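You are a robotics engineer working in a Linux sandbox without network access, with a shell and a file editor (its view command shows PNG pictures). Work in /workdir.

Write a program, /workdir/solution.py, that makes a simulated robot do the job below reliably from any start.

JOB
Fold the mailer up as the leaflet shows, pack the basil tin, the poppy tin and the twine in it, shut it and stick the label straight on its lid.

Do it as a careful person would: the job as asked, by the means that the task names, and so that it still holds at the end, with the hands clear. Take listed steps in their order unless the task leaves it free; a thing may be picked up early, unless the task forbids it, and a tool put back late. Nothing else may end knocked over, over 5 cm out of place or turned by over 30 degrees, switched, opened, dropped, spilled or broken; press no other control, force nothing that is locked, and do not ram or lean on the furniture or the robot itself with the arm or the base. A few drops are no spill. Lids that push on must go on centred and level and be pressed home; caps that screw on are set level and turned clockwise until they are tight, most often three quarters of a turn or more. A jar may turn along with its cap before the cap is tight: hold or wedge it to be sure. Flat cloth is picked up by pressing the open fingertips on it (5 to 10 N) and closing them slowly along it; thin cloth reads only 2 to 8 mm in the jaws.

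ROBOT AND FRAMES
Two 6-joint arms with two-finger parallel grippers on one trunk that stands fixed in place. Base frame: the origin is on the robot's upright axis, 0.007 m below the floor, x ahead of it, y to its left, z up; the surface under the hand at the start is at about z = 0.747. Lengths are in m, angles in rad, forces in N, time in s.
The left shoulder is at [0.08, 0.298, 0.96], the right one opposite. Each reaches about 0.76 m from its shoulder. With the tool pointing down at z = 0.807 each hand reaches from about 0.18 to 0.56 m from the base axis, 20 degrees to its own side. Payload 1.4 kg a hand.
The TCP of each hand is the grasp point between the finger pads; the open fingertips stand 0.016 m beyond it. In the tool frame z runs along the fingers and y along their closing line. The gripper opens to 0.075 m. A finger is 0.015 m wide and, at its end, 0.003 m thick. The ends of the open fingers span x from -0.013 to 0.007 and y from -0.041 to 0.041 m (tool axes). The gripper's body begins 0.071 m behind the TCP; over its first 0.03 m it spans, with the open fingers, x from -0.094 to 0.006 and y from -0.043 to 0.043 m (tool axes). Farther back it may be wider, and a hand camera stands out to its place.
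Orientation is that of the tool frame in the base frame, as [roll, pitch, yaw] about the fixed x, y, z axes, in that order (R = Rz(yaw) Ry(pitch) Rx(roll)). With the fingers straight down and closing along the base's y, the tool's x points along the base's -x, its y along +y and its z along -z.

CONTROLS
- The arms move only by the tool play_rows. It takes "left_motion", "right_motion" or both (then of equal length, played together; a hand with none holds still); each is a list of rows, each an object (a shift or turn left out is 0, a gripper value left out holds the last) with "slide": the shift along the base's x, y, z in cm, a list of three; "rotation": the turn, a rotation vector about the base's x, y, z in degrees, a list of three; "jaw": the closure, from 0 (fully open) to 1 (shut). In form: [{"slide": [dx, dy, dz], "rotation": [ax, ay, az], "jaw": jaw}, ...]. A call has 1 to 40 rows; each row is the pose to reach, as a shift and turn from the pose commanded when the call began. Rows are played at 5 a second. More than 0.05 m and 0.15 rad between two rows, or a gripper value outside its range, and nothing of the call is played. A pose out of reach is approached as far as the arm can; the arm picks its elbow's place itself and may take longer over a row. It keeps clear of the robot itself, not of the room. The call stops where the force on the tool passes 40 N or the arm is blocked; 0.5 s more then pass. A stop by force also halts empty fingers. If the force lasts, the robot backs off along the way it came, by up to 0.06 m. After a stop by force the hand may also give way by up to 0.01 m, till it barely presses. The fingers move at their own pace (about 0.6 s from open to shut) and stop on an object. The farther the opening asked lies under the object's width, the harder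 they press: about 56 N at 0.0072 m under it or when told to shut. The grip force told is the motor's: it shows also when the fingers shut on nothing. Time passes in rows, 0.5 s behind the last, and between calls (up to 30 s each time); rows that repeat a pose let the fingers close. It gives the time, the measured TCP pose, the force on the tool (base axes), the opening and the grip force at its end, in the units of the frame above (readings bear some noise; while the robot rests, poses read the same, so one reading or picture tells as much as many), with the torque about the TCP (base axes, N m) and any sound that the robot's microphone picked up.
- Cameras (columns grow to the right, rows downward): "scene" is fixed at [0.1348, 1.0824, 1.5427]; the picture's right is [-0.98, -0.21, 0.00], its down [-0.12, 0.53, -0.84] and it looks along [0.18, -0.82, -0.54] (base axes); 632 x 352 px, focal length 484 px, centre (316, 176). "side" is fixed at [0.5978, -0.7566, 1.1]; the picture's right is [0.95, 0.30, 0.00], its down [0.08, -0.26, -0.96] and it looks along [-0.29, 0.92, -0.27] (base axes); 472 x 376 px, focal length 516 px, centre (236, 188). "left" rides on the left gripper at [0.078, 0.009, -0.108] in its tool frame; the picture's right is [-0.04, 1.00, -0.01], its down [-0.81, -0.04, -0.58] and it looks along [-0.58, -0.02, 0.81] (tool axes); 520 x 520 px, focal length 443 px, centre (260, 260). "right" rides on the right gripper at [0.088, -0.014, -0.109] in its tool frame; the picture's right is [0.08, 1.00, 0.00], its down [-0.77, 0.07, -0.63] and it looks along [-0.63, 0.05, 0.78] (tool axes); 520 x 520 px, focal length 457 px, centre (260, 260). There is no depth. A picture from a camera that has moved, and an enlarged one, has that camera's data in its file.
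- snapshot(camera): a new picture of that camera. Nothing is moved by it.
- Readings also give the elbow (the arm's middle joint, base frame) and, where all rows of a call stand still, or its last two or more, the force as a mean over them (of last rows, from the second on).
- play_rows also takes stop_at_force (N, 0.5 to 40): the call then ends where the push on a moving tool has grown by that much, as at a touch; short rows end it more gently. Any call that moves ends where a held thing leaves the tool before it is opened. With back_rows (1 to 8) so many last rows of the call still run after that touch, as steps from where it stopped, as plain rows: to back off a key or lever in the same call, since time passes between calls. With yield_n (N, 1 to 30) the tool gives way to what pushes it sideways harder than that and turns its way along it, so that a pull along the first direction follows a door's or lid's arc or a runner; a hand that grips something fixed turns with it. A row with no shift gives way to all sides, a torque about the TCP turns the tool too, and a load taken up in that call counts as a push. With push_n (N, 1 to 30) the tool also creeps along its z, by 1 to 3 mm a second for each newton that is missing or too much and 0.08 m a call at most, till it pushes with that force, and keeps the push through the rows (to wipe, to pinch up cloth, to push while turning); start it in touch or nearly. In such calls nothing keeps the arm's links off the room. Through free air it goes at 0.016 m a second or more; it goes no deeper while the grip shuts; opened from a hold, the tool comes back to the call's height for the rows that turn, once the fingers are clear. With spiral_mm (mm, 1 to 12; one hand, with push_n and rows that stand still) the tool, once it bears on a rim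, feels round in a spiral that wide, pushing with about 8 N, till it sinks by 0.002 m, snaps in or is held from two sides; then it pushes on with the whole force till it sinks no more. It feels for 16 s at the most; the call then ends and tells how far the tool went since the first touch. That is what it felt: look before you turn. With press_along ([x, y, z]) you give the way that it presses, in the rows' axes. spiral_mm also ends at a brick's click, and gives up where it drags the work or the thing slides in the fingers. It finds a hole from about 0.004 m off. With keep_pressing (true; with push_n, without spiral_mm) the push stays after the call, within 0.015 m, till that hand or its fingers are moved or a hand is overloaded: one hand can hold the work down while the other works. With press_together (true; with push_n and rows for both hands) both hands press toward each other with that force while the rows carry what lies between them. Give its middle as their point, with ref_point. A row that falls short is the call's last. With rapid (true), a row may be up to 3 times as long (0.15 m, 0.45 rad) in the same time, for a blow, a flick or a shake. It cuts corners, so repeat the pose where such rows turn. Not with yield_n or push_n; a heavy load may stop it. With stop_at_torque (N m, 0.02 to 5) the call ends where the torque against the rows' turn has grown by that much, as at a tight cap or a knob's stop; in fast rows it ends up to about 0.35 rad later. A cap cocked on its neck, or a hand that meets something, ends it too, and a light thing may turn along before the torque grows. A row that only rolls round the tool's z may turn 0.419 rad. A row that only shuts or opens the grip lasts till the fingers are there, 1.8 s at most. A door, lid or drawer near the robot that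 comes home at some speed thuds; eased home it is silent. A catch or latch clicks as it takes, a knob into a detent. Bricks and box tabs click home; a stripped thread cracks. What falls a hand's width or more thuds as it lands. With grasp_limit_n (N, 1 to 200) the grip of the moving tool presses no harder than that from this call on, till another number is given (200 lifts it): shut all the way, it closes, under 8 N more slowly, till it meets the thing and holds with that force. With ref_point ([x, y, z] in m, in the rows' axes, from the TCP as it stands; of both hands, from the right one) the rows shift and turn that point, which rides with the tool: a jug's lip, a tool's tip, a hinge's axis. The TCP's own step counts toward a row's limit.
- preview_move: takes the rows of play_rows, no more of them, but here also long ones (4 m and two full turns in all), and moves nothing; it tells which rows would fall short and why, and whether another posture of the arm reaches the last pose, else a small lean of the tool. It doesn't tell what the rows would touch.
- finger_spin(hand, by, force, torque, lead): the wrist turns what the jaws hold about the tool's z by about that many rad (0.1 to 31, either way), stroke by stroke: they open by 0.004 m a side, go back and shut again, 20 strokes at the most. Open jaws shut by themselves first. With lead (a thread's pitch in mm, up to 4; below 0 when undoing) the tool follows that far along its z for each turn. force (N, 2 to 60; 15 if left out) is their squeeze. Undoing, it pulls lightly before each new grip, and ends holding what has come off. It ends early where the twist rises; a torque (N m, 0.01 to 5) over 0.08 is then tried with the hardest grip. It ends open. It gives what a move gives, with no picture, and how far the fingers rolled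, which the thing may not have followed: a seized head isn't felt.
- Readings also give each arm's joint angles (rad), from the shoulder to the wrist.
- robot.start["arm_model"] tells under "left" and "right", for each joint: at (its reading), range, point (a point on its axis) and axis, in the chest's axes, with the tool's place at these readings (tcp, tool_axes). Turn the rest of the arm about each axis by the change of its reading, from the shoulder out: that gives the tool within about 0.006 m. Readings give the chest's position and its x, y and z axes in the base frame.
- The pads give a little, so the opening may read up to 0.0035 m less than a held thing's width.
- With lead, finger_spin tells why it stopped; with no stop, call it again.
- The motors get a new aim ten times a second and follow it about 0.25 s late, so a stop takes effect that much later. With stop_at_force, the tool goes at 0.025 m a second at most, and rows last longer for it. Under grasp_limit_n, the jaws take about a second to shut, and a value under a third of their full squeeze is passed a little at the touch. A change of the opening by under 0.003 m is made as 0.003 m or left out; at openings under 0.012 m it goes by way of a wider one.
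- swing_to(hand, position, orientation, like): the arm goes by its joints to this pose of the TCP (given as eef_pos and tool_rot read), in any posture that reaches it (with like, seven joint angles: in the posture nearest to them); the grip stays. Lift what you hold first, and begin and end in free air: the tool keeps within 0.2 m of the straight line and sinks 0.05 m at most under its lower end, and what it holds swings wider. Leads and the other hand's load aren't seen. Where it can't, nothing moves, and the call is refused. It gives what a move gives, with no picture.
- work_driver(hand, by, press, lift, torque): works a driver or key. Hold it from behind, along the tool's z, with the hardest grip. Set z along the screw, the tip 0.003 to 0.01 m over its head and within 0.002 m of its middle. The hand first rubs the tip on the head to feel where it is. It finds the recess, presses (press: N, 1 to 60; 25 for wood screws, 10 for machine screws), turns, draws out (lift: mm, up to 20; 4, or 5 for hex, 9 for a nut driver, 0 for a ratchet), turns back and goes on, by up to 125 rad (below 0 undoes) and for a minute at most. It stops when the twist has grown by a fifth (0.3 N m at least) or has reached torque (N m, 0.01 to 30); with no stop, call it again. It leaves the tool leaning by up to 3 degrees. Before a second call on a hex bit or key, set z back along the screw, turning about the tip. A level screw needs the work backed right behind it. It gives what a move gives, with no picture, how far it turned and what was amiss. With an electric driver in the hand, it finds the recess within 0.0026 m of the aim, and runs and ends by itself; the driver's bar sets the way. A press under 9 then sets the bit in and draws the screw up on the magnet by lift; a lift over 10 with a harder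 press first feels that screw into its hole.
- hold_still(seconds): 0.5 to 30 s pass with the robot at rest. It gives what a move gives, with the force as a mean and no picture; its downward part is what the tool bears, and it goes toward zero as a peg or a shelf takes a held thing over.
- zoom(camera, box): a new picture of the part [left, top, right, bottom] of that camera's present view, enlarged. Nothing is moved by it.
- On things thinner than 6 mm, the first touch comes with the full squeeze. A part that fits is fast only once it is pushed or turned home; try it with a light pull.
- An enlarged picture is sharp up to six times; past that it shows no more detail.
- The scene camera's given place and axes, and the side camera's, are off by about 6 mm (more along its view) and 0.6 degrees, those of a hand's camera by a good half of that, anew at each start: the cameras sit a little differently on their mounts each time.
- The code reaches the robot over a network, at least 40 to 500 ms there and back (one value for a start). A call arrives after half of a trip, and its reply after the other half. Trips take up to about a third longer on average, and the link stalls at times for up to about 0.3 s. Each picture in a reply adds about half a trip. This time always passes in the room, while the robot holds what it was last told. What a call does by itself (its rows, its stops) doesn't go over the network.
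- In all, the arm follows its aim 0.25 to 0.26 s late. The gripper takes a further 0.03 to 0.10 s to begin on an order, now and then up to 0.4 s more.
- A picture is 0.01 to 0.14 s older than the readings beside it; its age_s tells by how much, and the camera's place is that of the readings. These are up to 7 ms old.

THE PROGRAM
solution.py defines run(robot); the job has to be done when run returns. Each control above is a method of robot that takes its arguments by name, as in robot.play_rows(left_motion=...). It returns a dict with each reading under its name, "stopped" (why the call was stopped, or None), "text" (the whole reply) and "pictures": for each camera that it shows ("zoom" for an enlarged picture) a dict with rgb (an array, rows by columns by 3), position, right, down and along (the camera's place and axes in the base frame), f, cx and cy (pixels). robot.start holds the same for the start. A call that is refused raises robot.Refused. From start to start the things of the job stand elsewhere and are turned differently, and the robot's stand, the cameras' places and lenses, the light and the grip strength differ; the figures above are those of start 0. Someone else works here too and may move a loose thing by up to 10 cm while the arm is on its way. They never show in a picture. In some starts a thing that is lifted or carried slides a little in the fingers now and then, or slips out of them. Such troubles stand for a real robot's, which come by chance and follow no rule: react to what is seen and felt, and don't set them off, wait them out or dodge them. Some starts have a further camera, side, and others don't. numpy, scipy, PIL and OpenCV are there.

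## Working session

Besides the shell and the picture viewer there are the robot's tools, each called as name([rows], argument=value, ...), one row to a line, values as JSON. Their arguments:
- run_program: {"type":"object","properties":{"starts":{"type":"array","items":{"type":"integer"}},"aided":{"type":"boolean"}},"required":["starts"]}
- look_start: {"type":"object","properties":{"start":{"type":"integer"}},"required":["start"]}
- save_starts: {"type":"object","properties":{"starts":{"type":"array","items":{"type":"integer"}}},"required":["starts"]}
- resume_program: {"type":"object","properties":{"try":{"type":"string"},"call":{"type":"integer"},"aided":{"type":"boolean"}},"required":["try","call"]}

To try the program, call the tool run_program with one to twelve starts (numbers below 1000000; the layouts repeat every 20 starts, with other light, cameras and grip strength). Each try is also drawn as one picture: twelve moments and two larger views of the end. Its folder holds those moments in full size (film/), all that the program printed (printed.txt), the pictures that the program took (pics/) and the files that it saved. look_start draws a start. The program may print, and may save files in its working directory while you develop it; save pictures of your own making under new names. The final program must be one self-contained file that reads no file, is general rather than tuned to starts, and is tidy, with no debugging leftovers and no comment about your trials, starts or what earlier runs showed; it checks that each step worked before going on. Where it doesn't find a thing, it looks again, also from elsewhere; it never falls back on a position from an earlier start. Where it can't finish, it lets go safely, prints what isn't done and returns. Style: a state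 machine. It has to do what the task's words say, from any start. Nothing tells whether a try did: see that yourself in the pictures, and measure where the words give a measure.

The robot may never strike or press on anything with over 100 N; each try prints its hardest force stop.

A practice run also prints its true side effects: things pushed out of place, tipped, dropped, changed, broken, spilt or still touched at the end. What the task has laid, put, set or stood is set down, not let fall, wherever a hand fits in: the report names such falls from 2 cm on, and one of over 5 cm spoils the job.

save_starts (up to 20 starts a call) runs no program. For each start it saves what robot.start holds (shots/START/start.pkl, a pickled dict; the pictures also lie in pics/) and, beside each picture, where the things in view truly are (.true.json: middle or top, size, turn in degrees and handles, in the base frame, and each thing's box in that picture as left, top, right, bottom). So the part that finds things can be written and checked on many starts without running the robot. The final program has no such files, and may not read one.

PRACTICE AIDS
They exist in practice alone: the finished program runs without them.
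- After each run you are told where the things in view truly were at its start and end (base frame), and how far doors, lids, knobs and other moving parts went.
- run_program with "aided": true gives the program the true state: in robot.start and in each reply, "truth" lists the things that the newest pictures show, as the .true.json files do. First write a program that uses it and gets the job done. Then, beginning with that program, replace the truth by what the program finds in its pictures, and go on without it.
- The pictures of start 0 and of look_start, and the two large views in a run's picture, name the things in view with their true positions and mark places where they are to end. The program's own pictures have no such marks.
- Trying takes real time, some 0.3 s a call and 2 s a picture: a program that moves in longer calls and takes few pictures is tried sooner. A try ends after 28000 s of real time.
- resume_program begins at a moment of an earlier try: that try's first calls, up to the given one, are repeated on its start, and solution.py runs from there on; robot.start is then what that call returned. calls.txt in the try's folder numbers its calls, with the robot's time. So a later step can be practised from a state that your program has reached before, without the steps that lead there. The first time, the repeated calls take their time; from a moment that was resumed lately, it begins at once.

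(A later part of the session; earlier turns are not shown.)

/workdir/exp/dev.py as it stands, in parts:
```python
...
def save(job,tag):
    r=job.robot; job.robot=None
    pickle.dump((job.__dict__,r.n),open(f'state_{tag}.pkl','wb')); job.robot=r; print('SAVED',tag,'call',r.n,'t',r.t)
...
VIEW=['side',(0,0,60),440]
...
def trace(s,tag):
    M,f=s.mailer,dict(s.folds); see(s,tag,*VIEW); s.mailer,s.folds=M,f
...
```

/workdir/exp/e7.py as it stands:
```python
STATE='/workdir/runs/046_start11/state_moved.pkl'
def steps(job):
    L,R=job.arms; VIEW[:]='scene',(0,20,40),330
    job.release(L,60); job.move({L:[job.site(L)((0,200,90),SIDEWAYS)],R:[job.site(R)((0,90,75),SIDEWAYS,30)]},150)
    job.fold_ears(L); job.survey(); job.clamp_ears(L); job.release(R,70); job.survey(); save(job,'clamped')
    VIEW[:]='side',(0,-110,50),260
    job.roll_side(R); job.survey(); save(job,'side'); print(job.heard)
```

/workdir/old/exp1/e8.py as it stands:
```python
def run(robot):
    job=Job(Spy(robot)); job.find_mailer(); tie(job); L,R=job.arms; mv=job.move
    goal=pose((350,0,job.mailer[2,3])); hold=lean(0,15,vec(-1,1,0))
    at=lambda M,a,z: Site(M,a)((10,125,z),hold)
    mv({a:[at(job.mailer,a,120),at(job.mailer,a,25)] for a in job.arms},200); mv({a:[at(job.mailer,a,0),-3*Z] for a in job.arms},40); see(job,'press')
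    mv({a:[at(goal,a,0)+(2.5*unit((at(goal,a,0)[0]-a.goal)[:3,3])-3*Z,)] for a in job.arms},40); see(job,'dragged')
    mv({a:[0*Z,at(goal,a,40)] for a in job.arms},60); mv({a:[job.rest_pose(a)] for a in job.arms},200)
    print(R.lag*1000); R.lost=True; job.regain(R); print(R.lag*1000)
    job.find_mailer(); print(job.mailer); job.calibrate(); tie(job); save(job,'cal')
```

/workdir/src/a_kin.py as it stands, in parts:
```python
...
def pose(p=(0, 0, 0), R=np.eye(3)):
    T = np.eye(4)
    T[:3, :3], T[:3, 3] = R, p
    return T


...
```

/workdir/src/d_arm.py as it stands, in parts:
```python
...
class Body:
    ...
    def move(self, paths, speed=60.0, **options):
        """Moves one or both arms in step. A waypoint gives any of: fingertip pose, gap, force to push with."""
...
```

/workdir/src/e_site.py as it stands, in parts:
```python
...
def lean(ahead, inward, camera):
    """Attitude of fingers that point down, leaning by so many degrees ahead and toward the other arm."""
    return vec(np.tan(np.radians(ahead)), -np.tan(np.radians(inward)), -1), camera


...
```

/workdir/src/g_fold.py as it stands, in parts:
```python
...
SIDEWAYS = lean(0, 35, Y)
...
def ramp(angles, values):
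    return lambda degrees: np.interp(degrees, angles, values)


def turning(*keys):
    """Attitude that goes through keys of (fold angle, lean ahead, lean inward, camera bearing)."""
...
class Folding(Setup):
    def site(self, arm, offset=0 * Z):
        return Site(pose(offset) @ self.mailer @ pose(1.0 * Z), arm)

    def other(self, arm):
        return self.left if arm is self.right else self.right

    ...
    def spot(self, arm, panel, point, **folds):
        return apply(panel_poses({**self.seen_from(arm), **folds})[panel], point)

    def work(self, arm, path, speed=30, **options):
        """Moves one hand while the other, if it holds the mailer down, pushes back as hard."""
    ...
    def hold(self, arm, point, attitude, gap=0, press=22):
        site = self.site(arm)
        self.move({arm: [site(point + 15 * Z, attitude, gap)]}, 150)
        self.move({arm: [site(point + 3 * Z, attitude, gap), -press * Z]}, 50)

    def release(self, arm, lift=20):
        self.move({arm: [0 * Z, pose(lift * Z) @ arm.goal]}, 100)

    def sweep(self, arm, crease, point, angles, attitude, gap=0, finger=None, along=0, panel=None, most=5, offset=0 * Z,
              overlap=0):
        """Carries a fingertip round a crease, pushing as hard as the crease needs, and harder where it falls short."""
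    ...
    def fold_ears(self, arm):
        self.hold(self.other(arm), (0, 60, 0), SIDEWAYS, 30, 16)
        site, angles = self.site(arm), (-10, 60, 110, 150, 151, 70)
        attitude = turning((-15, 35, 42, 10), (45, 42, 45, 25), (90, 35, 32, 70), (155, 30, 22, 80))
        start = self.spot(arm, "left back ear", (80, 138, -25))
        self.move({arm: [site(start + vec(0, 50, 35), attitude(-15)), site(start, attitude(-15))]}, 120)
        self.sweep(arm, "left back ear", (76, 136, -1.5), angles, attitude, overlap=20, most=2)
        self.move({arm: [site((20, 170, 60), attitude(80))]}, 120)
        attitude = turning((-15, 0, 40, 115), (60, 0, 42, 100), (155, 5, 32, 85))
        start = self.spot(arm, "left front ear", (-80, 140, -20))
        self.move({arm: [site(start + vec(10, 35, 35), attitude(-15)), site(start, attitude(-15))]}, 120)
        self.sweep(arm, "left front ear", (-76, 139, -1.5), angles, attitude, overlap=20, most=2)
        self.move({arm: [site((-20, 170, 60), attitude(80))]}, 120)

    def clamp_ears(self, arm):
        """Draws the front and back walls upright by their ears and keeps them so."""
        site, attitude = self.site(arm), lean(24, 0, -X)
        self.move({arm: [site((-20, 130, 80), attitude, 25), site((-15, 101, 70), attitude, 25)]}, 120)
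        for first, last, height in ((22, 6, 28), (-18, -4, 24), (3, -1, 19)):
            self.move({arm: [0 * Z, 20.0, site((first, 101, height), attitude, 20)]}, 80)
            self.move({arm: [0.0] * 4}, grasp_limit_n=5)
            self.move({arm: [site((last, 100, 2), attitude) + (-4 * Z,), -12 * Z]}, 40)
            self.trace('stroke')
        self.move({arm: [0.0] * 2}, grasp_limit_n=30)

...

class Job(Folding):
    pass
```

```bash
cd /workdir && cat tools/att.py && ls runs | tail -8 && cat shots/11/pics/*scene*.true.json | head -c 3500
```

```text
import sys,itertools
exec(open('/workdir/solution.py').read())
class N: pass
job=dry(restore(N(),STATE)); job.folds={n:job.folds.get(n,0) for n in PANELS}; L,R=job.arms; Z0=job.mailer[2,3]
def score(arm,w,folds,skip):
    T,gap=w[:2]; q=arm.joints_for(T)
    if q is None: return -99,'reach'
    c=clearance(job.mailer,folds,T,gap,skip) or {'floor':(99,'')}; n=min(c,key=c.get); p,r=balls(arm,q,gap)
    o=job.other(arm); b,rb=balls(o,o.q,o.gap)
    return min((c[n][0],abbr(n)+c[n][1]),(arm.chain.margin(q)*80,'joint'),((np.maximum(p[:,0]-160,p[:,2]-845)-r).min()/1.5,'slab'),((p[:,2]-r)[r>0].min()-Z0,'table'),((np.linalg.norm(p[:,None]-b,axis=2)-r[:,None]-rb).min()/2.5,'hands'))
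def search(tag,f,A,I,B,top=5):
    res=sorted(((f(lean(a,i,bearing(b))),a,i,b) for a in A for i in I for b in B),reverse=True)
    print(tag,' | '.join(f'{a},{i},{b}: {s[0]:.0f} {s[1]}' for s,a,i,b in res[:top]))
039_start11
040_start11
041_start11
042_start11
043_start11
044_start11
045_start11
046_start11
{"time_s": 0.0, "things": [{"name": "mailer", "centre": [0.361, -0.058, 0.743], "size": [0.206, 0.108, 0.003], "yaw": -74.0, "tilt": 0, "foot_top_z": [0.741, 0.744], "box": [329, 190, 374, 247]}, {"name": "basil tin", "centre": [0.692, 0.145, 0.751], "size": [0.05, 0.05, 0.019], "yaw": -6.0, "tilt": 0, "foot_top_z": [0.741, 0.761], "box": [211, 242, 230, 261]}, {"name": "mailer inside", "top": [0.365, -0.057, 0.744], "size": [0.162, 0.081], "yaw": -74.0}, {"name": "poppy tin", "centre": [0.63, 0.215, 0.751], "size": [0.05, 0.05, 0.019], "yaw": 133.0, "tilt": 0, "foot_top_z": [0.741, 0.761], "box": [222, 268, 242, 288]}, {"name": "twine", "centre": [0.678, 0.315, 0.751], "size": [0.041, 0.041, 0.019], "yaw": 63.0, "tilt": 0, "foot_top_z": [0.741, 0.76], "box": [190, 301, 209, 320]}, {"name": "label", "centre": [0.569, -0.436, 0.816], "size": [0.06, 0.085, 0.0], "yaw": -69.0, "tilt": 0, "foot_top_z": [0.816, 0.817], "box": [297, 107, 323, 119]}, {"name": "mailer right outer wall", "centre": [0.398, -0.184, 0.743], "moves": "turns", "axis": [-0.96, -0.28, 0.0], "pivot": [0.39, -0.158, 0.743], "now": -0.0, "shut_open": [90.0, 0.0], "box": [326, 177, 362, 192]}, {"name": "mailer right front ear", "centre": [0.319, -0.2, 0.743], "handles": [[0.328, -0.216, 0.743]], "moves": "turns", "axis": [-0.96, -0.28, 0.0], "pivot": [0.31, -0.177, 0.743], "now": -0.0, "shut_open": [90.0, 0.0], "box": [361, 179, 378, 191]}, {"name": "mailer right wall top", "centre": [0.406, -0.214, 0.743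], "moves": "turns", "axis": [-0.96, -0.28, 0.0], "pivot": [0.405, -0.21, 0.743], "now": 0.0, "shut_open": [90.0, 0.0], "box": [327, 176, 358, 179]}, {"name": "mailer right inner wall", "centre": [0.415, -0.243, 0.743], "handles": [[0.42, -0.261, 0.743]], "moves": "turns", "axis": [-0.96, -0.28, 0.0], "pivot": [0.407, -0.217, 0.743], "now": 0.0, "shut_open": [90.0, 0.0], "box": [327, 164, 358, 178]}, {"name": "mailer front wall", "centre": [0.283, -0.081, 0.743], "moves": "turns", "axis": [-0.28, 0.96, 0.0], "pivot": [0.309, -0.074, 0.743], "now": -0.0, "shut_open": [90.0, 0.0], "box": [362, 190, 392, 244]}, {"name": "mailer right back ear", "centre": [0.472, -0.154, 0.743], "handles": [[0.474, -0.173, 0.743]], "moves": "turns", "axis": [-0.96, -0.28, 0.0], "pivot": [0.468, -0.131, 0.743], "now": 0.0, "shut_open": [90.0, 0.0], "box": [312, 181, 328, 193]}, {"name": "mailer back wall", "centre": [0.439, -0.035, 0.743], "moves": "turns", "axis": [0.28, -0.96, 0.0], "pivot": [0.413, -0.043, 0.743], "now": -0.0, "shut_open": [90.0, 0.0], "box": [311, 192, 335, 247]}, {"name": "mailer right lid wing", "centre": [0.548, -0.12, 0.743], "handles": [[0.564, -0.134, 0.743]], "moves": "turns", "axis": [-0.96, -0.28, 0.0], "pivot": [0.54, -0.102, 0.743], "now": 0.0, "shut_open": [90.0, 0.0], "box": [280, 185, 310, 197]}, {"name": "mailer lid", "centre": [0.516, -0.013, 0.743], "moves": "turns", "axis": [0.28, -0.96, 0.0], "pivot": [0.465, -0.028, 0.743], "now": -0.0, "shut_open": [90.0, 0.0], "box": [278, 195, 316, 247]}, {"name": "mailer left front ear", "centre": [0.249, 0.037, 0.743], "handles": [[0.248, 0.056, 0.743]], "moves": "turns", "axis": [0.96, 0.28, 0.0], "pivot": [0.254, 0.014, 0.743], "now": -0.0, "shut_open": [90.0, 0.0], "box": [374, 242, 393, 259]}]}
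```

View /workdir/v/leaflet.png

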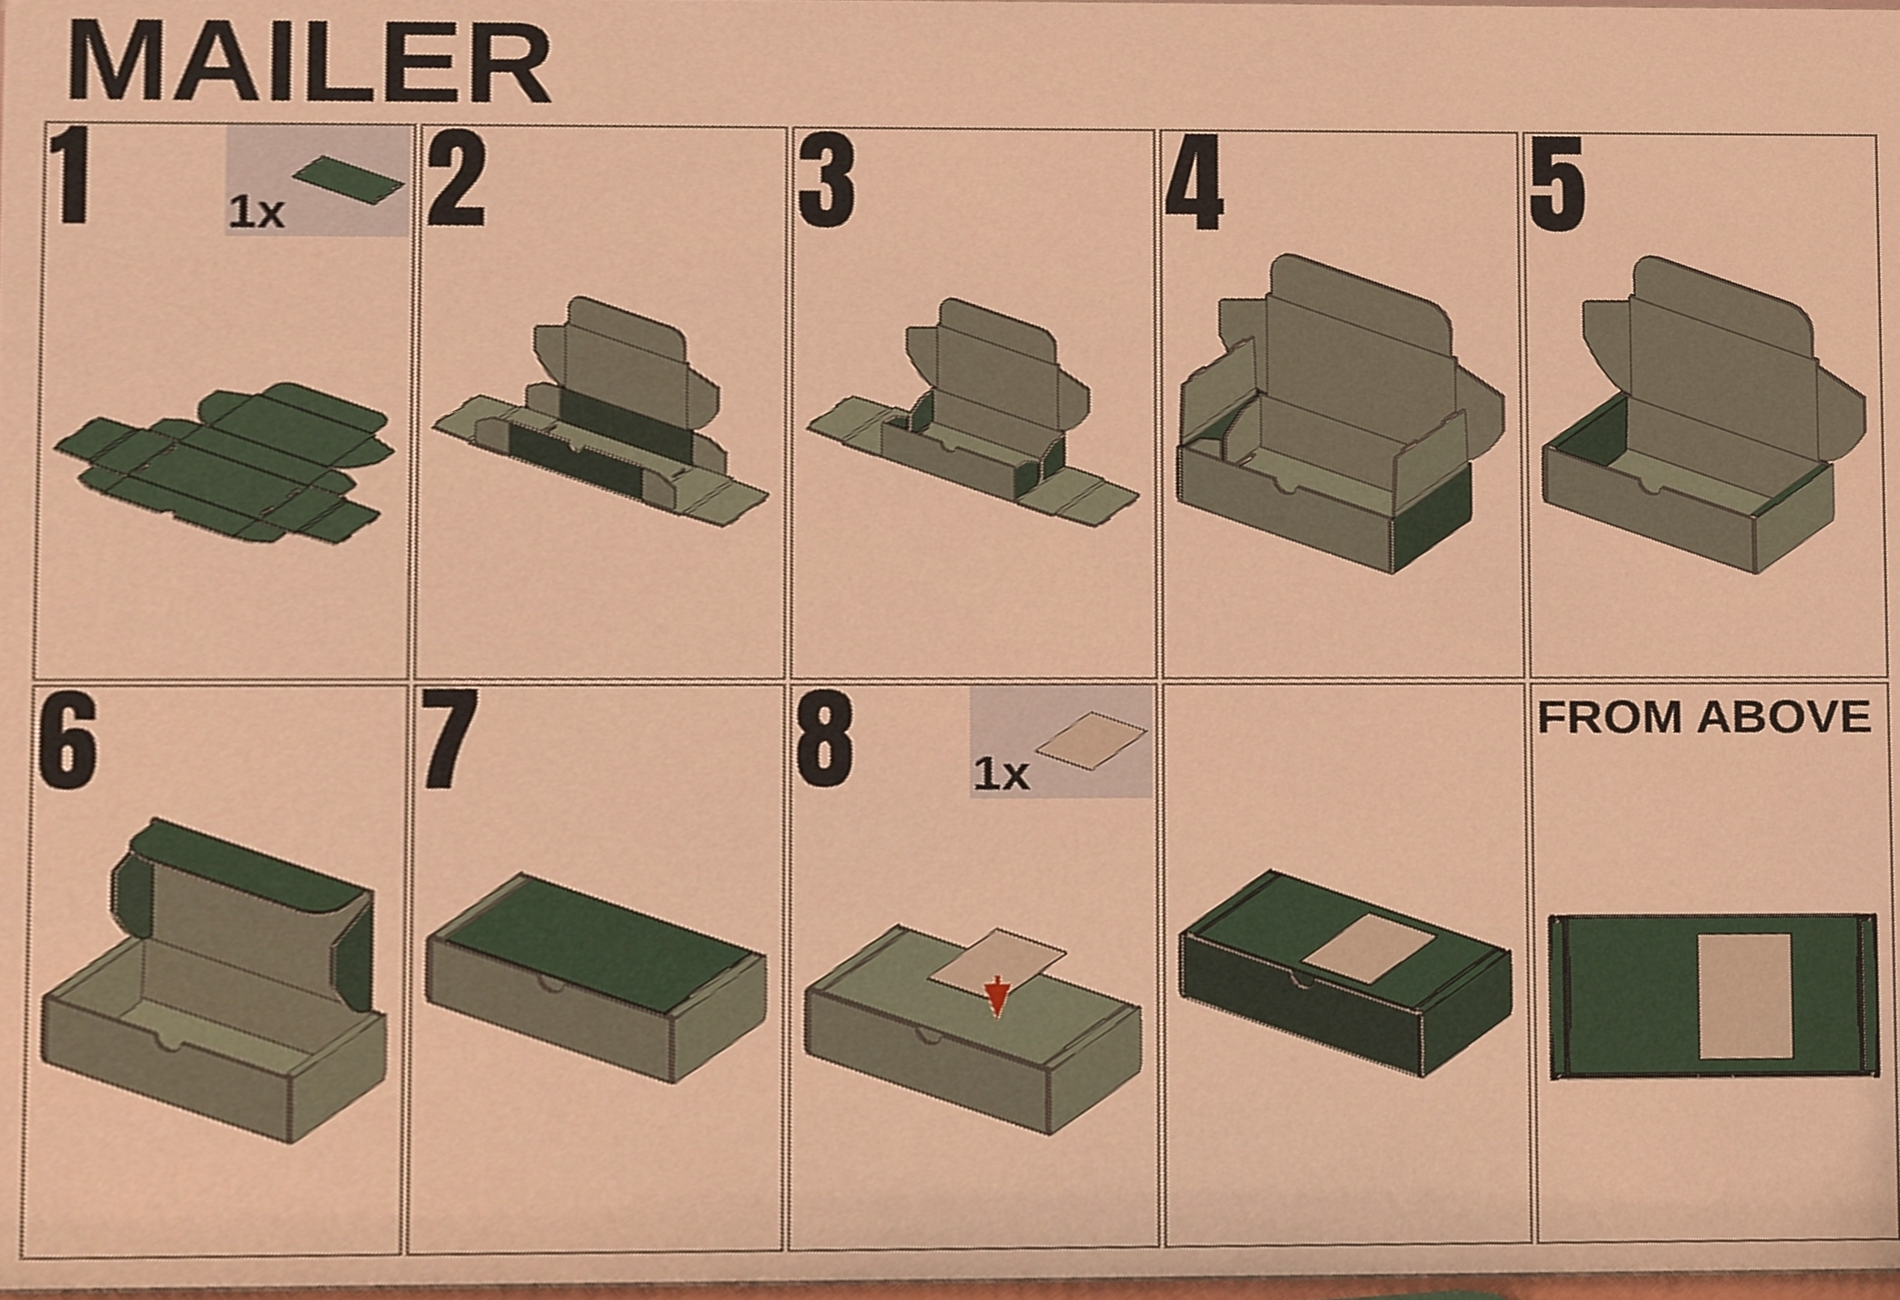

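View /workdir/start0/pics/000_scene.png

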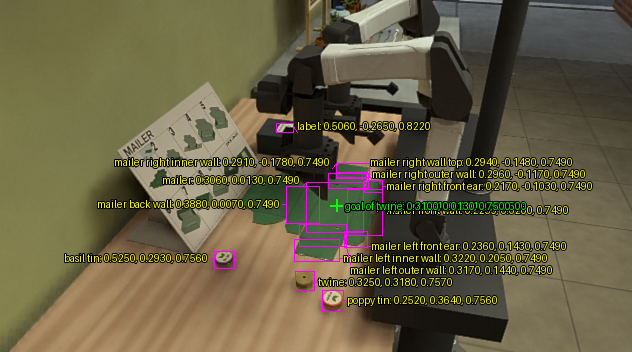

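```bash
cd /workdir && python3 - <<'P'
import re
s=open('src/g_fold.py').read()
s=s.replace("self.hold(self.other(arm), (0, 60, 0), SIDEWAYS, 30, 16)","self.hold(self.other(arm), (0, 42, 0), lean(0, 27, Y), 30, 16)")
s=s.replace('(80, 138, -25))','(80, 138, -30))')
open('src/g_fold.py','w').write(s)
s=open('exp/e7.py').read()
s=s.replace("R:[job.site(R)((0,90,75),SIDEWAYS,30)]","R:[job.site(R)((0,70,80),lean(0,27,Y),30)]")
open('exp/e7.py','w').write(s)
P
./dry e7
```

```text
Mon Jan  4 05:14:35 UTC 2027
   5 l fold_ears  l:LBE=-0(f31)
   6 lr sweep/work  l:LBE=-5(f28)
   7 lr sweep/work  l:LBE=4(f15)
   12 l fold_ears  l:LFE=6(f19)
   13 lr sweep/work  l:LFE=1(f14)
   15 lr sweep/work  l:LFE=4(f14)
   16 lr sweep/work  l:LFE=3(f14)
   17 lr sweep/work  l:LFE=5(f15)
   20 l clamp_ears  l:LBE=1(f15)
   21 l clamp_ears  l:LBE=-1(f18)
   22 l clamp_ears  l:LFE=-7(f49) l:LBE=-5(f37)
   23 l clamp_ears  l:LFE=-7(f49) l:LBE=-5(f37)
   24 l clamp_ears  l:LFE=-5(f32)
   25 l clamp_ears  l:LFE=-9(f49) l:LBE=-3(f34)
   26 l clamp_ears  l:LFE=-9(f49) l:LBE=-3(f34)
   27 l clamp_ears  l:LFE=-3(f32) l:LBE=0(f22)
   28 l clamp_ears  l:LFE=-9(f50) l:LBE=-4(f36)
   29 l clamp_ears  l:LFE=-9(f50) l:LBE=-4(f36)
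   31 rl roll_side  l:LFE=-9(f50) l:LBE=-4(f36)
   33 l roll_side  l:LFE=-9(f50) l:LBE=-4(f36)
   34 rl sweep/work  r:RI=-1(f16) l:LFE=-9(f50) l:LBE=-4(f36)
   35 rl sweep/work  r:RI=-4(f15) l:LFE=-9(f50) l:LBE=-4(f36)
   36 rl sweep/work  r:RI=-2(f17) l:LFE=-9(f50) l:LBE=-4(f36)
   37 rl sweep/work  r:RI=5(f14) l:LFE=-9(f50) l:LBE=-4(f36)
   38 rl sweep/work  l:LFE=-9(f50) l:LBE=-4(f36)
   39 rl sweep/work  r:RFE=4(f14) r:RO=5(f14) l:LFE=-9(f50) l:LBE=-4(f36)
   40 rl sweep/work  r:RFE=4(f26) r:RO=4(f38) r:RT=6(f22) l:LFE=-9(f50) l:LBE=-4(f36)
   41 rl sweep/work  r:RFE=3(f30) r:RO=4(f43) r:RT=6(f25) r:RI=2(f15) l:LFE=-9(f50) l:LBE=-4(f36)
   42 rl roll_side/work  r:RFE=-6(f31) r:RO=-5(f41) r:RT=-5(f40) r:RI=-6(f32) l:LFE=-9(f50) l:LBE=-4(f36)
   43 rl roll_side/work  r:RFE=-6(f31) r:RO=-5(f41) r:RT=-5(f40) r:RI=-6(f32) l:LFE=-9(f50) l:LBE=-4(f36)

calls 44 time 103
```

resume_program(try="046_start11", call=213, aided=true)

```text
start 11: the program ran to its end; ended at 554 s after 72 calls; force stops 0; side effects: post mailer left front ear is still touched; picture: runs/047_start11/film.png
truly, at the start (base frame, m): mailer middle [0.361, -0.058, 0.743], turned -74.0 degrees; basil tin middle [0.692, 0.145, 0.751], turned -6.0 degrees; mailer inside top [0.365, -0.057, 0.744], turned -74.0 degrees; poppy tin middle [0.63, 0.215, 0.751], turned 133.0 degrees; twine middle [0.678, 0.315, 0.751], turned 63.0 degrees; label middle [0.569, -0.436, 0.816], turned -69.0 degrees; mailer right outer wall middle [0.398, -0.184, 0.743], turned to -0.0 degrees (shut 90.0, open 0.0); mailer right front ear middle [0.319, -0.2, 0.743], turned to -0.0 degrees (shut 90.0, open 0.0); mailer right wall top middle [0.406, -0.214, 0.743], turned to 0.0 degrees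 (shut 90.0, open 0.0); mailer right inner wall middle [0.415, -0.243, 0.743], turned to 0.0 degrees (shut 90.0, open 0.0); mailer front wall middle [0.283, -0.081, 0.743], turned to -0.0 degrees (shut 90.0, open 0.0); mailer right back ear middle [0.472, -0.154, 0.743], turned to 0.0 degrees (shut 90.0, open 0.0); mailer back wall middle [0.439, -0.035, 0.743], turned to -0.0 degrees (shut 90.0, open 0.0); mailer right lid wing middle [0.548, -0.12, 0.743], turned to 0.0 degrees (shut 90.0, open 0.0); mailer lid middle [0.516, -0.013, 0.743], turned to -0.0 degrees (shut 90.0, open 0.0); mailer left front ear middle [0.249, 0.037, 0.743], turned to -0.0 degrees (shut 90.0, open 0.0)
truly, at the end (base frame, m): mailer middle [0.364, 0.021, 0.743], turned -84.0 degrees; basil tin middle [0.692, 0.145, 0.751], turned -6.0 degrees; mailer inside top [0.368, 0.022, 0.744], turned -84.0 degrees; poppy tin middle [0.63, 0.215, 0.751], turned 133.0 degrees; twine middle [0.678, 0.315, 0.751], turned 63.0 degrees; label middle [0.569, -0.436, 0.816], turned -69.0 degrees; mailer left front ear middle [0.324, 0.113, 0.768], turned to 100.4 degrees (shut 90.0, open 0.0); mailer left back ear middle [0.392, 0.127, 0.775], turned to 84.4 degrees (shut 90.0, open 0.0); mailer left outer wall middle [0.35, 0.152, 0.743], turned to 0.0 degrees (shut 90.0, open 0.0); mailer right wall top middle [0.375, -0.081, 0.801], turned to 39.3 degrees (shut 90.0, open 0.0); mailer right inner wall middle [0.373, -0.06, 0.784], turned to 97.6 degrees (shut 90.0, open 0.0); mailer right front ear middle [0.345, -0.081, 0.768], turned to 89.4 degrees (shut 90.0, open 0.0); mailer left wall top middle [0.347, 0.182, 0.743], turned to -0.0 degrees (shut 90.0, open 0.0); mailer right outer wall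 middle [0.375, -0.082, 0.771], turned to 88.2 degrees (shut 90.0, open 0.0); mailer right back ear middle [0.413, -0.074, 0.775], turned to 88.8 degrees (shut 90.0, open 0.0); mailer left inner wall middle [0.343, 0.212, 0.743], turned to 0.0 degrees (shut 90.0, open 0.0)
truly, parts that move: mailer right outer wall turns from 90 (shut) to 0 (open) degrees: -0 at the start, -0 to 91.3 on the way, 88.2 at the end; mailer right front ear turns from 90 (shut) to 0 (open) degrees: -0 at the start, -0 to 113.7 on the way, 89.4 at the end; mailer right wall top turns from 90 (shut) to 0 (open) degrees: 0 at the start, -0.4 to 62 on the way, 39.3 at the end; mailer right inner wall turns from 90 (shut) to 0 (open) degrees: 0 at the start, -0.3 to 116.1 on the way, 97.6 at the end; mailer front wall turns from 90 (shut) to 0 (open) degrees: -0 at the start, -0 to 92.6 on the way, 91.9 at the end; mailer right back ear turns from 90 (shut) to 0 (open) degrees: 0 at the start, 0 to 100.5 on the way, 88.8 at the end; mailer back wall turns from 90 (shut) to 0 (open) degrees: -0 at the start, -0 to 85.6 on the way, 70.4 at the end; mailer right lid wing turns from 90 (shut) to 0 (open) degrees: 0 at the start, 0 to 16.4 on the way, 16.4 at the end
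234] d [ 0. -0. -0.] -0.0  LFE=112 F=77 | l[-24  93  35]F[-2  2  1] r[  0 -42   5]F[-2 -2 23]
LFE 150 f1.1 short -3 [236] d [ 0. -0. -0.] -0.1  LFE=154 | l[-40  69  27]F[1 1 1] r[  0 -41   5]F[-2 -1 23]
LFE 151 f0.6 short -1 [238] d [ 0. -0. -0.] -0.0   | l[-39  70  27]F[1 1 2] r[ -1 -42   5]F[-1 -1 24]
LFE 70 f0.0 short 1 [240] d [ 0. -0. -0.] -0.1  LFE=87 | l[-30 125  30]F[ 3  0 -2] r[ -2 -44   4]F[-1 -1 24]
survey [242] d [ 0. -0. -0.] -0.1   | l[-18 171  61]F[ 0 -1 -2] r[ -2 -44   4]F[ 0  0 22]
stroke [247] d [-0.  0.  0.] -0.0  LBE=90 B=85 | l[ 10 101   7]F[ 2  0 18] r[ -1 -44   4]F[ 1 -1 21]
stroke [251] d [0. 0. 0.] -0.2  LFE=90 LBE=84 F=92 B=76 | l[-12 101   4]F[-1 -1 17] r[ -1 -43   4]F[ 0  0 21]
stroke [255] d [0. 0. 0.] -0.2  LFE=106 LBE=105 F=88 | l[-2 88 13]F[-3 -1 21] r[ -1 -43   4]F[ 0  0 21]
survey [258] d [ 0.  0. -0.] -0.1  L=-1 | l[ 0 88 12]F[-1  2 23] r[  1 -38  75]F[ 0 -1 -1]
SAVED clamped call 258 t 507.9
lifted [260] d [ 1.  0. 10.] 3.9 tilt[10] LFE=98 LBE=84 F=79 B=70 | l[ 3 95 23]F[ 0  0 -2] r[ -23 -238   14]F[-2  2  1]
lowered [263] d [-3. 10.  0.] 6.0  RI=2 RT=2 RO=3 F=93 | l[ 4 93  9]F[-1  3 23] r[ -23 -219    2]F[ 1 -5  0]
RO 25 f1.1 short 2 [265] d [-3. 10.  0.] 6.0  RI=12 RT=13 RO=13 | l[ 4 93  9]F[-2  2 26] r[ -22 -207   42]F[ 2 -4 -2]
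RO 60 f1.5 short -4 [267] d [-3. 10.  0.] 5.9  RI=8 RT=10 RO=52 RFE=88 | l[ 4 92  9]F[-2  3 23] r[ -20 -172   82]F[ 3 -3 -1]
RO 92 f0.6 short -1 [269] d [-3. 10.  0.] 6.0  RI=7 RT=8 RO=85 | l[ 3 91  9]F[-1  2 24] r[ -18 -133   89]F[-1 -2 -2]
RT 45 f2.3 short -3 [271] d [-3. 10.  0.] 6.0  RI=13 RT=36 RFE=90 RO=90 RBE=94 | l[ 3 92  9]F[-1  3 22] r[ -17 -103   82]F[-4 -2  2]
RT 90 f1.3 short 4 [273] d [-3. 10.  0.] 6.0  RT=62 RI=34 RBE=100 | l[ 3 92  9]F[-1  3 24] r[-16 -91  59]F[-2 -1  6]
RI 30 f2.8 short 5 [275] d [-2. 10.  0.] 5.8  RT=46 RI=80 RFE=112 RBE=97 | l[ 3 93  9]F[-2  2 26] r[-14 -90  41]F[-3 -2  7]
RI 60 f3.8 short 16 [277] d [-2. 10.  0.] 5.8  RI=97 RT=40 RFE=107 RBE=95 | l[ 2 93  9]F[-1  0 24] r[-12 -92  37]F[-3  2 16]
RI 80 f4.8 short 16 [279] d [-2. 10.  0.] 5.9  RI=112 RT=35 RFE=90 RBE=91 | l[ 2 94  8]F[-3  1 24] r[-12 -96  35]F[-4  3 18]
pinched 22.9 [281] d [-2. 10.  0.] 5.9  RI=116 RBE=89 | l[ 3 92  9]F[-3  3 26] r[-13 -96  36]F[-2  1 11]
pushed [283] d [-2. 10.  0.] 5.9  RI=104 RT=38 LFE=100 | l[ 2 91  9]F[-3  3 26] r[-10 -93  37]F[-3  0  2]
survey [285] d [-2. 10.  0.] 6.0  RT=39 RI=99 RO=88 | l[ 3 91  9]F[-1  2 24] r[ -31 -105   86]F[ 0 -1 -1]
SAVED side call 285 t 552.9
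```

```bash
cd /workdir && ls runs/047_start11/pics | wc -l; head -c 1500 runs/047_start11/printed.txt; ./last 4 400 '13,$p'
```

```text
56
LBE 60 f0.6 short 1 [220] d [ 0. -0. -0.] -0.0  LBE=53 B=72 | l[ 38 128  31]F[ 3 -1 -3] r[ -1 -42   5]F[-1 -1 23]
LBE 110 f0.8 short 2 [222] d [-0. -0. -0.] -0.0  LBE=106 | l[ 29 100  35]F[-1  3  0] r[ -1 -43   5]F[ 0 -1 23]
LBE 150 f1.0 short 2 [224] d [ 0. -0. -0.] -0.0  LBE=149 B=66 | l[42 77 28]F[-3  4  2] r[ -2 -44   4]F[-1  0 22]
LBE 151 f1.6 short 3 [226] d [ 0. -0. -0.] -0.0   | l[43 78 28]F[-2  4  1] r[ -2 -44   4]F[ 0 -2 22]
LBE 70 f0.0 short 0 [228] d [ 0. -0. -0.] -0.1  LBE=84 | l[ 37 127  32]F[-2  1  2] r[ -2 -43   5]F[-1 -1 23]
LFE 60 f0.6 short 9 [232] d [ 0. -0. -0.] -0.0  LFE=30 F=87 | l[-43 134  25]F[-4  1  0] r[ -1 -43   5]F[-1  0 23]
LFE 110 f2.0 short -4 [234] d [ 0. -0. -0.] -0.0  LFE=112 F=77 | l[-24  93  35]F[-2  2  1] r[  0 -42   5]F[-2 -2 23]
LFE 150 f1.1 short -3 [236] d [ 0. -0. -0.] -0.1  LFE=154 | l[-40  69  27]F[1 1 1] r[  0 -41   5]F[-2 -1 23]
LFE 151 f0.6 short -1 [238] d [ 0. -0. -0.] -0.0   | l[-39  70  27]F[1 1 2] r[ -1 -42   5]F[-1 -1 24]
LFE 70 f0.0 short 1 [240] d [ 0. -0. -0.] -0.1  LFE=87 | l[-30 125  30]F[ 3  0 -2] r[ -2 -44   4]F[-1 -1 24]
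survey [242] d [ 0. -0. -0.] -0.1   | l[-18 171  61]F[ 0 -1 -2] r[ -2 -44   4]F[ 0  0 22]
stroke [247] d [-0.  0.  0.] -0.0  LBE=90 B=85 | l[ 10 101   7]F[ 2  0 18] r[ -1 -44   4]F[ 1 -1 21]
stroke [251] d [0. 0. 0.] -0.2  LFE=90 LBE=84 F=92 B=76 | l[-12 101   4]F[-1 -1 17] r[ -1 -43   4]F[ 0  0 21]
stroke [255] d [0. 0. 0.] -0.2  LFE=106 LBE=105 F=88 | l[-2 88 13]F[-3 -1 21] r[ -1 -43   4]F[ 0  0 
```

View /workdir/v/a.png

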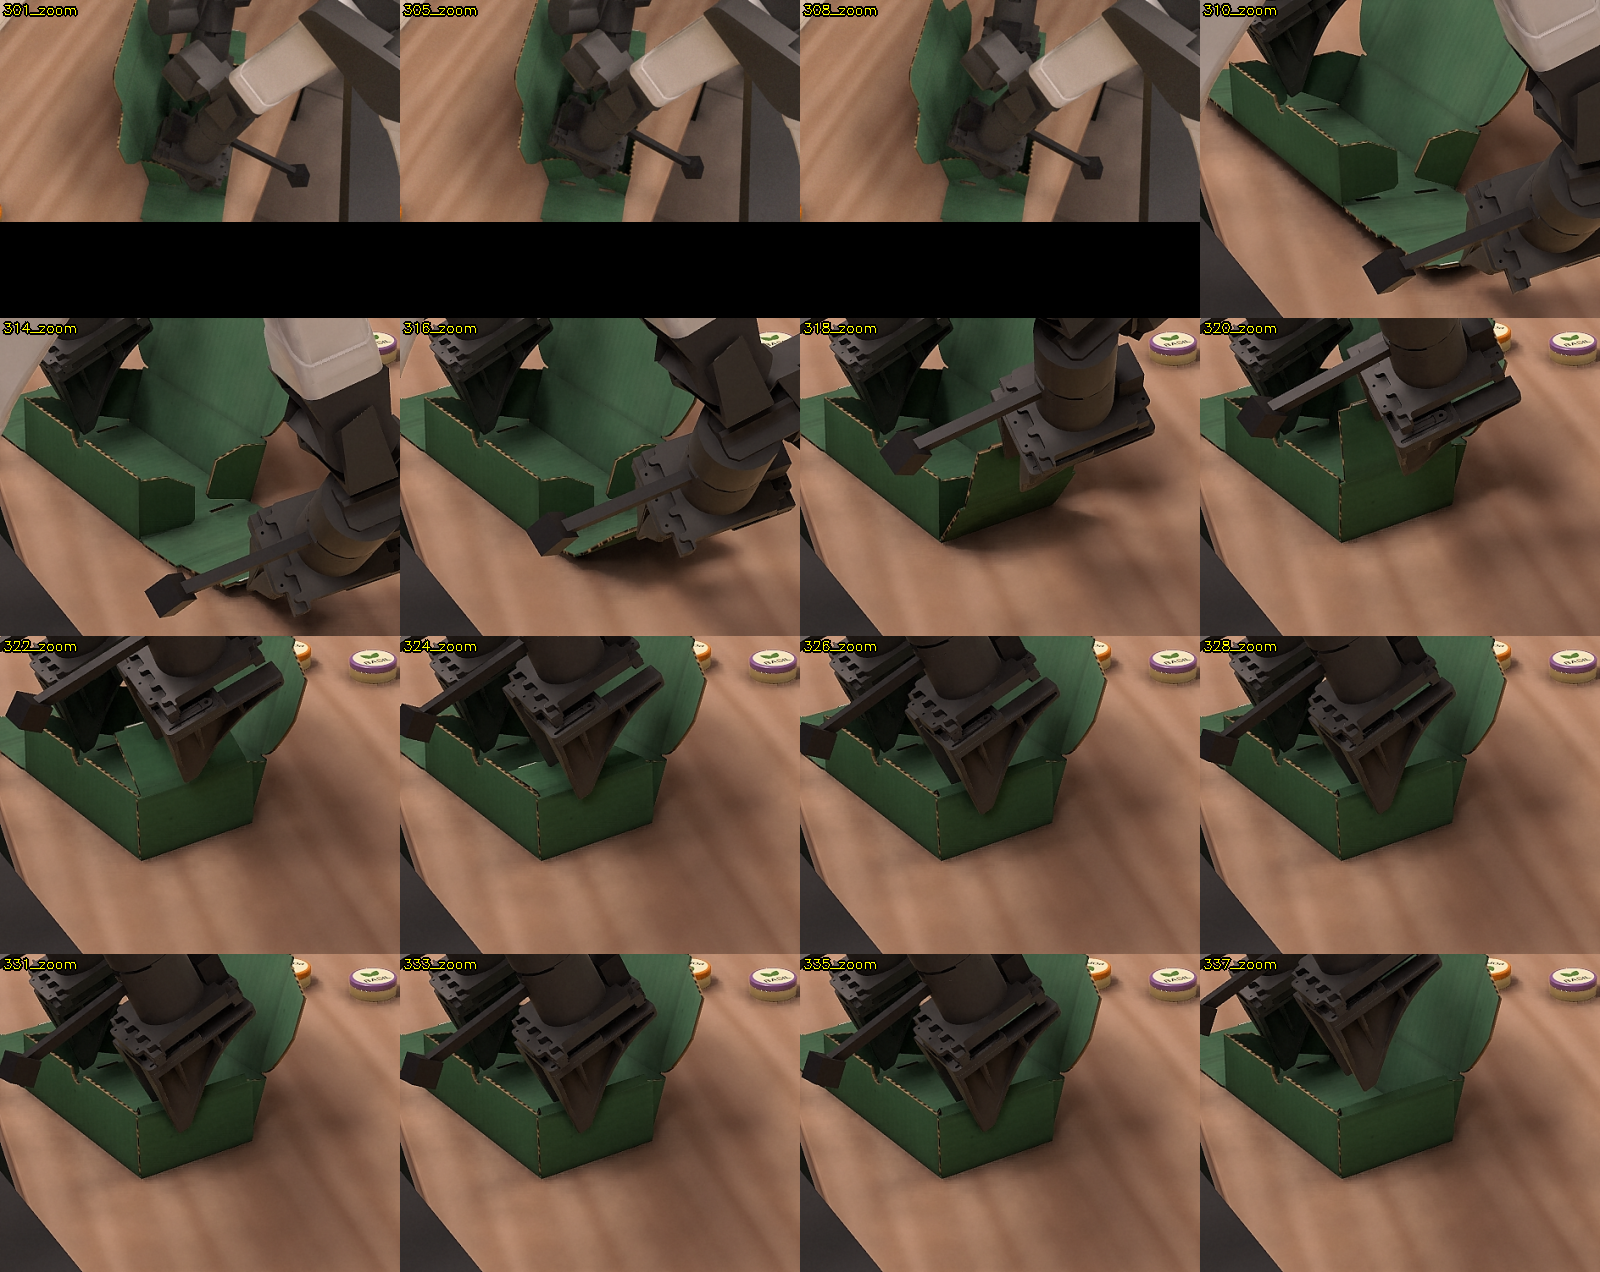

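```bash
cd /workdir && python3 - <<'P'
s=open('src/g_fold.py').read()
a=s.index("    def clamp_ears"); b=s.index("class Job")
s=s[:a]+'''    def right_front(self, arm):
        site, attitude = self.site(arm), lean(20, 42, Y)
        self.move({arm: [site((-60, 130, 90), attitude), site((-100, 90, 80), attitude), site((-88, 78, 36), attitude)]}, 120)
        self.sweep(arm, "front", (-92, 78, -1.5), (60, 108, 109, 70), attitude, overlap=15, most=2)
        self.move({arm: [site((-95, 95, 90), attitude)]}, 120)

    def take_lid(self, arm):
        site, attitude = self.site(arm), lean(0, 25, Y)
        start = self.spot(arm, "flap", (245, 50, -16))
        self.move({arm: [site((-20, 130, 230), attitude, 50), site(start + 45 * Z, attitude, 50, X), site(start, attitude, 50, X)]}, 150)
        self.sweep(arm, "back", (245, 50, -1.5), (self.folds["back"], 90), attitude, ramp((70, 90), (50, 16)), X, panel="flap", most=1)
        self.move({arm: [0 * Z, site((54, 38, 149), attitude, 16)]}, 60)
        self.move({arm: [0.0] * 4 + [-4 * Z]}, grasp_limit_n=40)
        self.trace('lid')

    def roll_side(self, arm):
        site, holder = self.site(arm), self.other(arm)
        point, attitude = (-6, 203, -1.5), turning((10, 15, 48, 0), (90, 32, 30, 0))
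        down = holder.goal
        self.move({arm: [site((-20, 190, 90), attitude(90)), site((-6, 240, 25), attitude(0))],
                   holder: [0 * Z, pose(35 * Z) @ down]}, 120)
        self.trace('lifted')
        self.move({arm: [site((-6, 228, 3), attitude(0)), site((-6, 203, 2), attitude(0))]}, 60)
        self.move({holder: [down, -6 * Z]}, 50)
        self.trace('lowered')
        self.sweep(arm, "left outer", point, (2, 25, 60, 92), attitude, ramp((35, 85), (0, 54)), -Y, 0, "left inner", 2)
        self.folds[arm.side + " outer"] = 90
        self.sweep(arm, "left top", point, (0, 45, 90), turning((0, 32, 30, 0), (80, 32, 5, 0)), 54, -Y, panel="left inner", most=2)
        self.sweep(arm, "left inner", point, (0, 30, 60, 80), turning((0, 32, 5, 0), (40, 32, 0, 0)),
                   lambda a: 14 + 38 * np.cos(np.radians(a)), -Y, most=2)
        attitude = lean(32, 0, -X)
        self.work(arm, [site((-6, 100, 18), attitude, 14) + (-2 * Z,), (0.0,), (0.0,), (0.0,)])
        self.trace('pinched %.1f' % arm.gap)
        self.work(arm, [(-8 * Z,), (0 * Z,), (30.0,)])
        self.trace('pushed')
        self.move({arm: [site((-25, 100, 85), attitude, 30)]}, 80)


'''+s[b:]
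s=s.replace("(0, 42, 0), lean(0, 27, Y), 30, 16)","(-8, 42, 0), lean(3, 27, Y), 30, 16)")
open('src/g_fold.py','w').write(s)
open('exp/e8.py','w').write('''STATE='/workdir/runs/046_start11/state_moved.pkl'
def steps(job):
    L,R=job.arms; VIEW[:]='scene',(0,20,40),330; tr=Job.trace; Job.trace=lambda *a:None
    job.release(L,60); job.move({L:[job.site(L)((0,200,90),SIDEWAYS)],R:[job.site(R)((0,70,80),lean(0,27,Y),30)]},150)
    job.fold_ears(L); job.survey(); Job.trace=tr; VIEW[:]='side',(0,-40,100),420
    job.right_front(L); job.survey(); save(job,'ears')
    job.take_lid(L); job.release(R,70); job.survey(); save(job,'clamped')
    VIEW[:]='side',(0,-110,50),260
    job.roll_side(R); job.survey(); save(job,'side'); print(job.heard)
''')
P
./dry e8
```

```text
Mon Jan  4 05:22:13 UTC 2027
   5 l fold_ears  l:LBE=-0(f31)
   6 lr sweep/work  l:LBE=-5(f28)
   7 lr sweep/work  l:LBE=4(f15)
   12 l fold_ears  l:LFE=6(f19)
   13 lr sweep/work  l:LFE=1(f14)
   15 lr sweep/work  l:LFE=4(f14)
   16 lr sweep/work  l:LFE=3(f14)
   17 lr sweep/work  l:LFE=5(f15)
   20 lr sweep/work  l:F=-0(f24) l:LFE=2(f24) r:F=-8(f55)
   21 lr sweep/work  r:F=-9(f54)
   22 lr sweep/work  l:F=-0(f24) l:LFE=2(f24) r:F=-2(f60)
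   23 l right_front  l:F=5(f14)
   24 l take_lid joint=0.14#3 
   25 lr sweep/work  l:Fl=-4(f20)
   26 l take_lid  l:Fl=0(f20)
   27 l take_lid  l:L=-2(f14) l:Fl=-2(f15)
   28 r release hands=13 finger-body 
   29 rl roll_side hands=20 finger-body r:Fl=-0(body) l:L=-2(f14) l:Fl=-2(f15)
   31 l roll_side  l:Fl=-2(f15) l:L=-2(f14)
   32 rl sweep/work  r:RI=-1(f16) l:L=-2(f14) l:Fl=-2(f15)
   33 rl sweep/work  r:RI=-4(f15) l:L=-2(f14) l:Fl=-2(f15)
   34 rl sweep/work  r:RI=-2(f18) l:L=-2(f14) l:Fl=-2(f15)
   35 rl sweep/work  r:Fl=6(f56) r:RI=5(f16) l:L=-2(f14) l:Fl=-2(f15)
   36 rl sweep/work  r:Fl=6(f56) l:L=-2(f14) l:Fl=-2(f15)
   37 rl sweep/work  r:RFE=4(f14) r:RO=5(f16) r:RW=-2(f57) l:L=-2(f14) l:Fl=-2(f15)
   38 rl sweep/work  r:RFE=4(f25) r:RO=4(f41) r:RT=6(f20) r:RI=6(f14) r:RW=-0(f59) l:L=-2(f14) l:Fl=-2(f15)
   39 rl sweep/work  r:RFE=3(f30) r:RO=4(f47) r:RT=6(f23) r:RI=2(f15) r:RW=-1(f57) l:L=-2(f14) l:Fl=-2(f15)
   40 rl roll_side/work  r:RFE=-6(f31) r:RO=-5(f45) r:RT=-5(f44) r:RI=-6(f34) r:RW=-1(f57) l:L=-2(f14) l:Fl=-2(f15)
   41 rl roll_side/work  r:RFE=-6(f31) r:RO=-5(f45) r:RT=-5(f44) r:RI=-6(f34) r:RW=-2(f58) l:L=-2(f14) l:Fl=-2(f15)
   42 r roll_side  r:RW=1(f57)

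calls 42 time 98
```

```bash
cd /workdir && python3 - <<'P'
s=open('src/g_fold.py').read()
s=s.replace("(60, 108, 109, 70)","(60, 101, 102, 70)").replace("(-8, 42, 0), lean(3, 27, Y)","(-2, 42, 0), lean(0, 27, Y)")
s=s.replace("self.move({arm: [0 * Z, pose(lift * Z) @ arm.goal]}, 100)","self.move({arm: [0 * Z, arm.goal @ pose(lift * Z / arm.goal[2, 2])]}, 100)")
s=s.replace("(-6, ","(-10, ")
open('src/g_fold.py','w').write(s)
P
./dry e8 | grep -E "hands|slab|joint|table|r:F=|r:RW|r:Fl"
```

```text
   20 lr sweep/work  l:F=-0(f24) l:LFE=2(f23) r:F=5(f59)
   21 lr sweep/work  l:F=5(f16) r:F=4(f59)
   24 l take_lid joint=0.14#3 
   28 r release  r:RW=3(body)
   29 rl roll_side  r:Fl=-4(body) r:RW=4(body) l:L=-2(f14) l:Fl=-2(f15)
   37 rl sweep/work  r:RFE=5(f15) r:RO=5(f16) r:RW=2(f56) l:L=-2(f14) l:Fl=-2(f15)
   38 rl sweep/work  r:RFE=4(f23) r:RO=4(f41) r:RT=6(f20) r:RI=6(f14) r:RW=2(f56) l:L=-2(f14) l:Fl=-2(f15)
   39 rl sweep/work  r:RFE=3(f28) r:RO=4(f47) r:RT=6(f24) r:RI=2(f15) r:RW=2(f56) l:L=-2(f14) l:Fl=-2(f15)
   40 rl roll_side/work  r:RFE=-5(f31) r:RO=-5(f45) r:RT=-5(f44) r:RI=-6(f34) r:RW=5(f55) l:L=-2(f14) l:Fl=-2(f15)
   41 rl roll_side/work  r:RFE=-5(f31) r:RO=-5(f45) r:RT=-5(f44) r:RI=-6(f34) r:RW=1(f56) l:L=-2(f14) l:Fl=-2(f15)
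   42 r roll_side  r:RW=3(f56)
```

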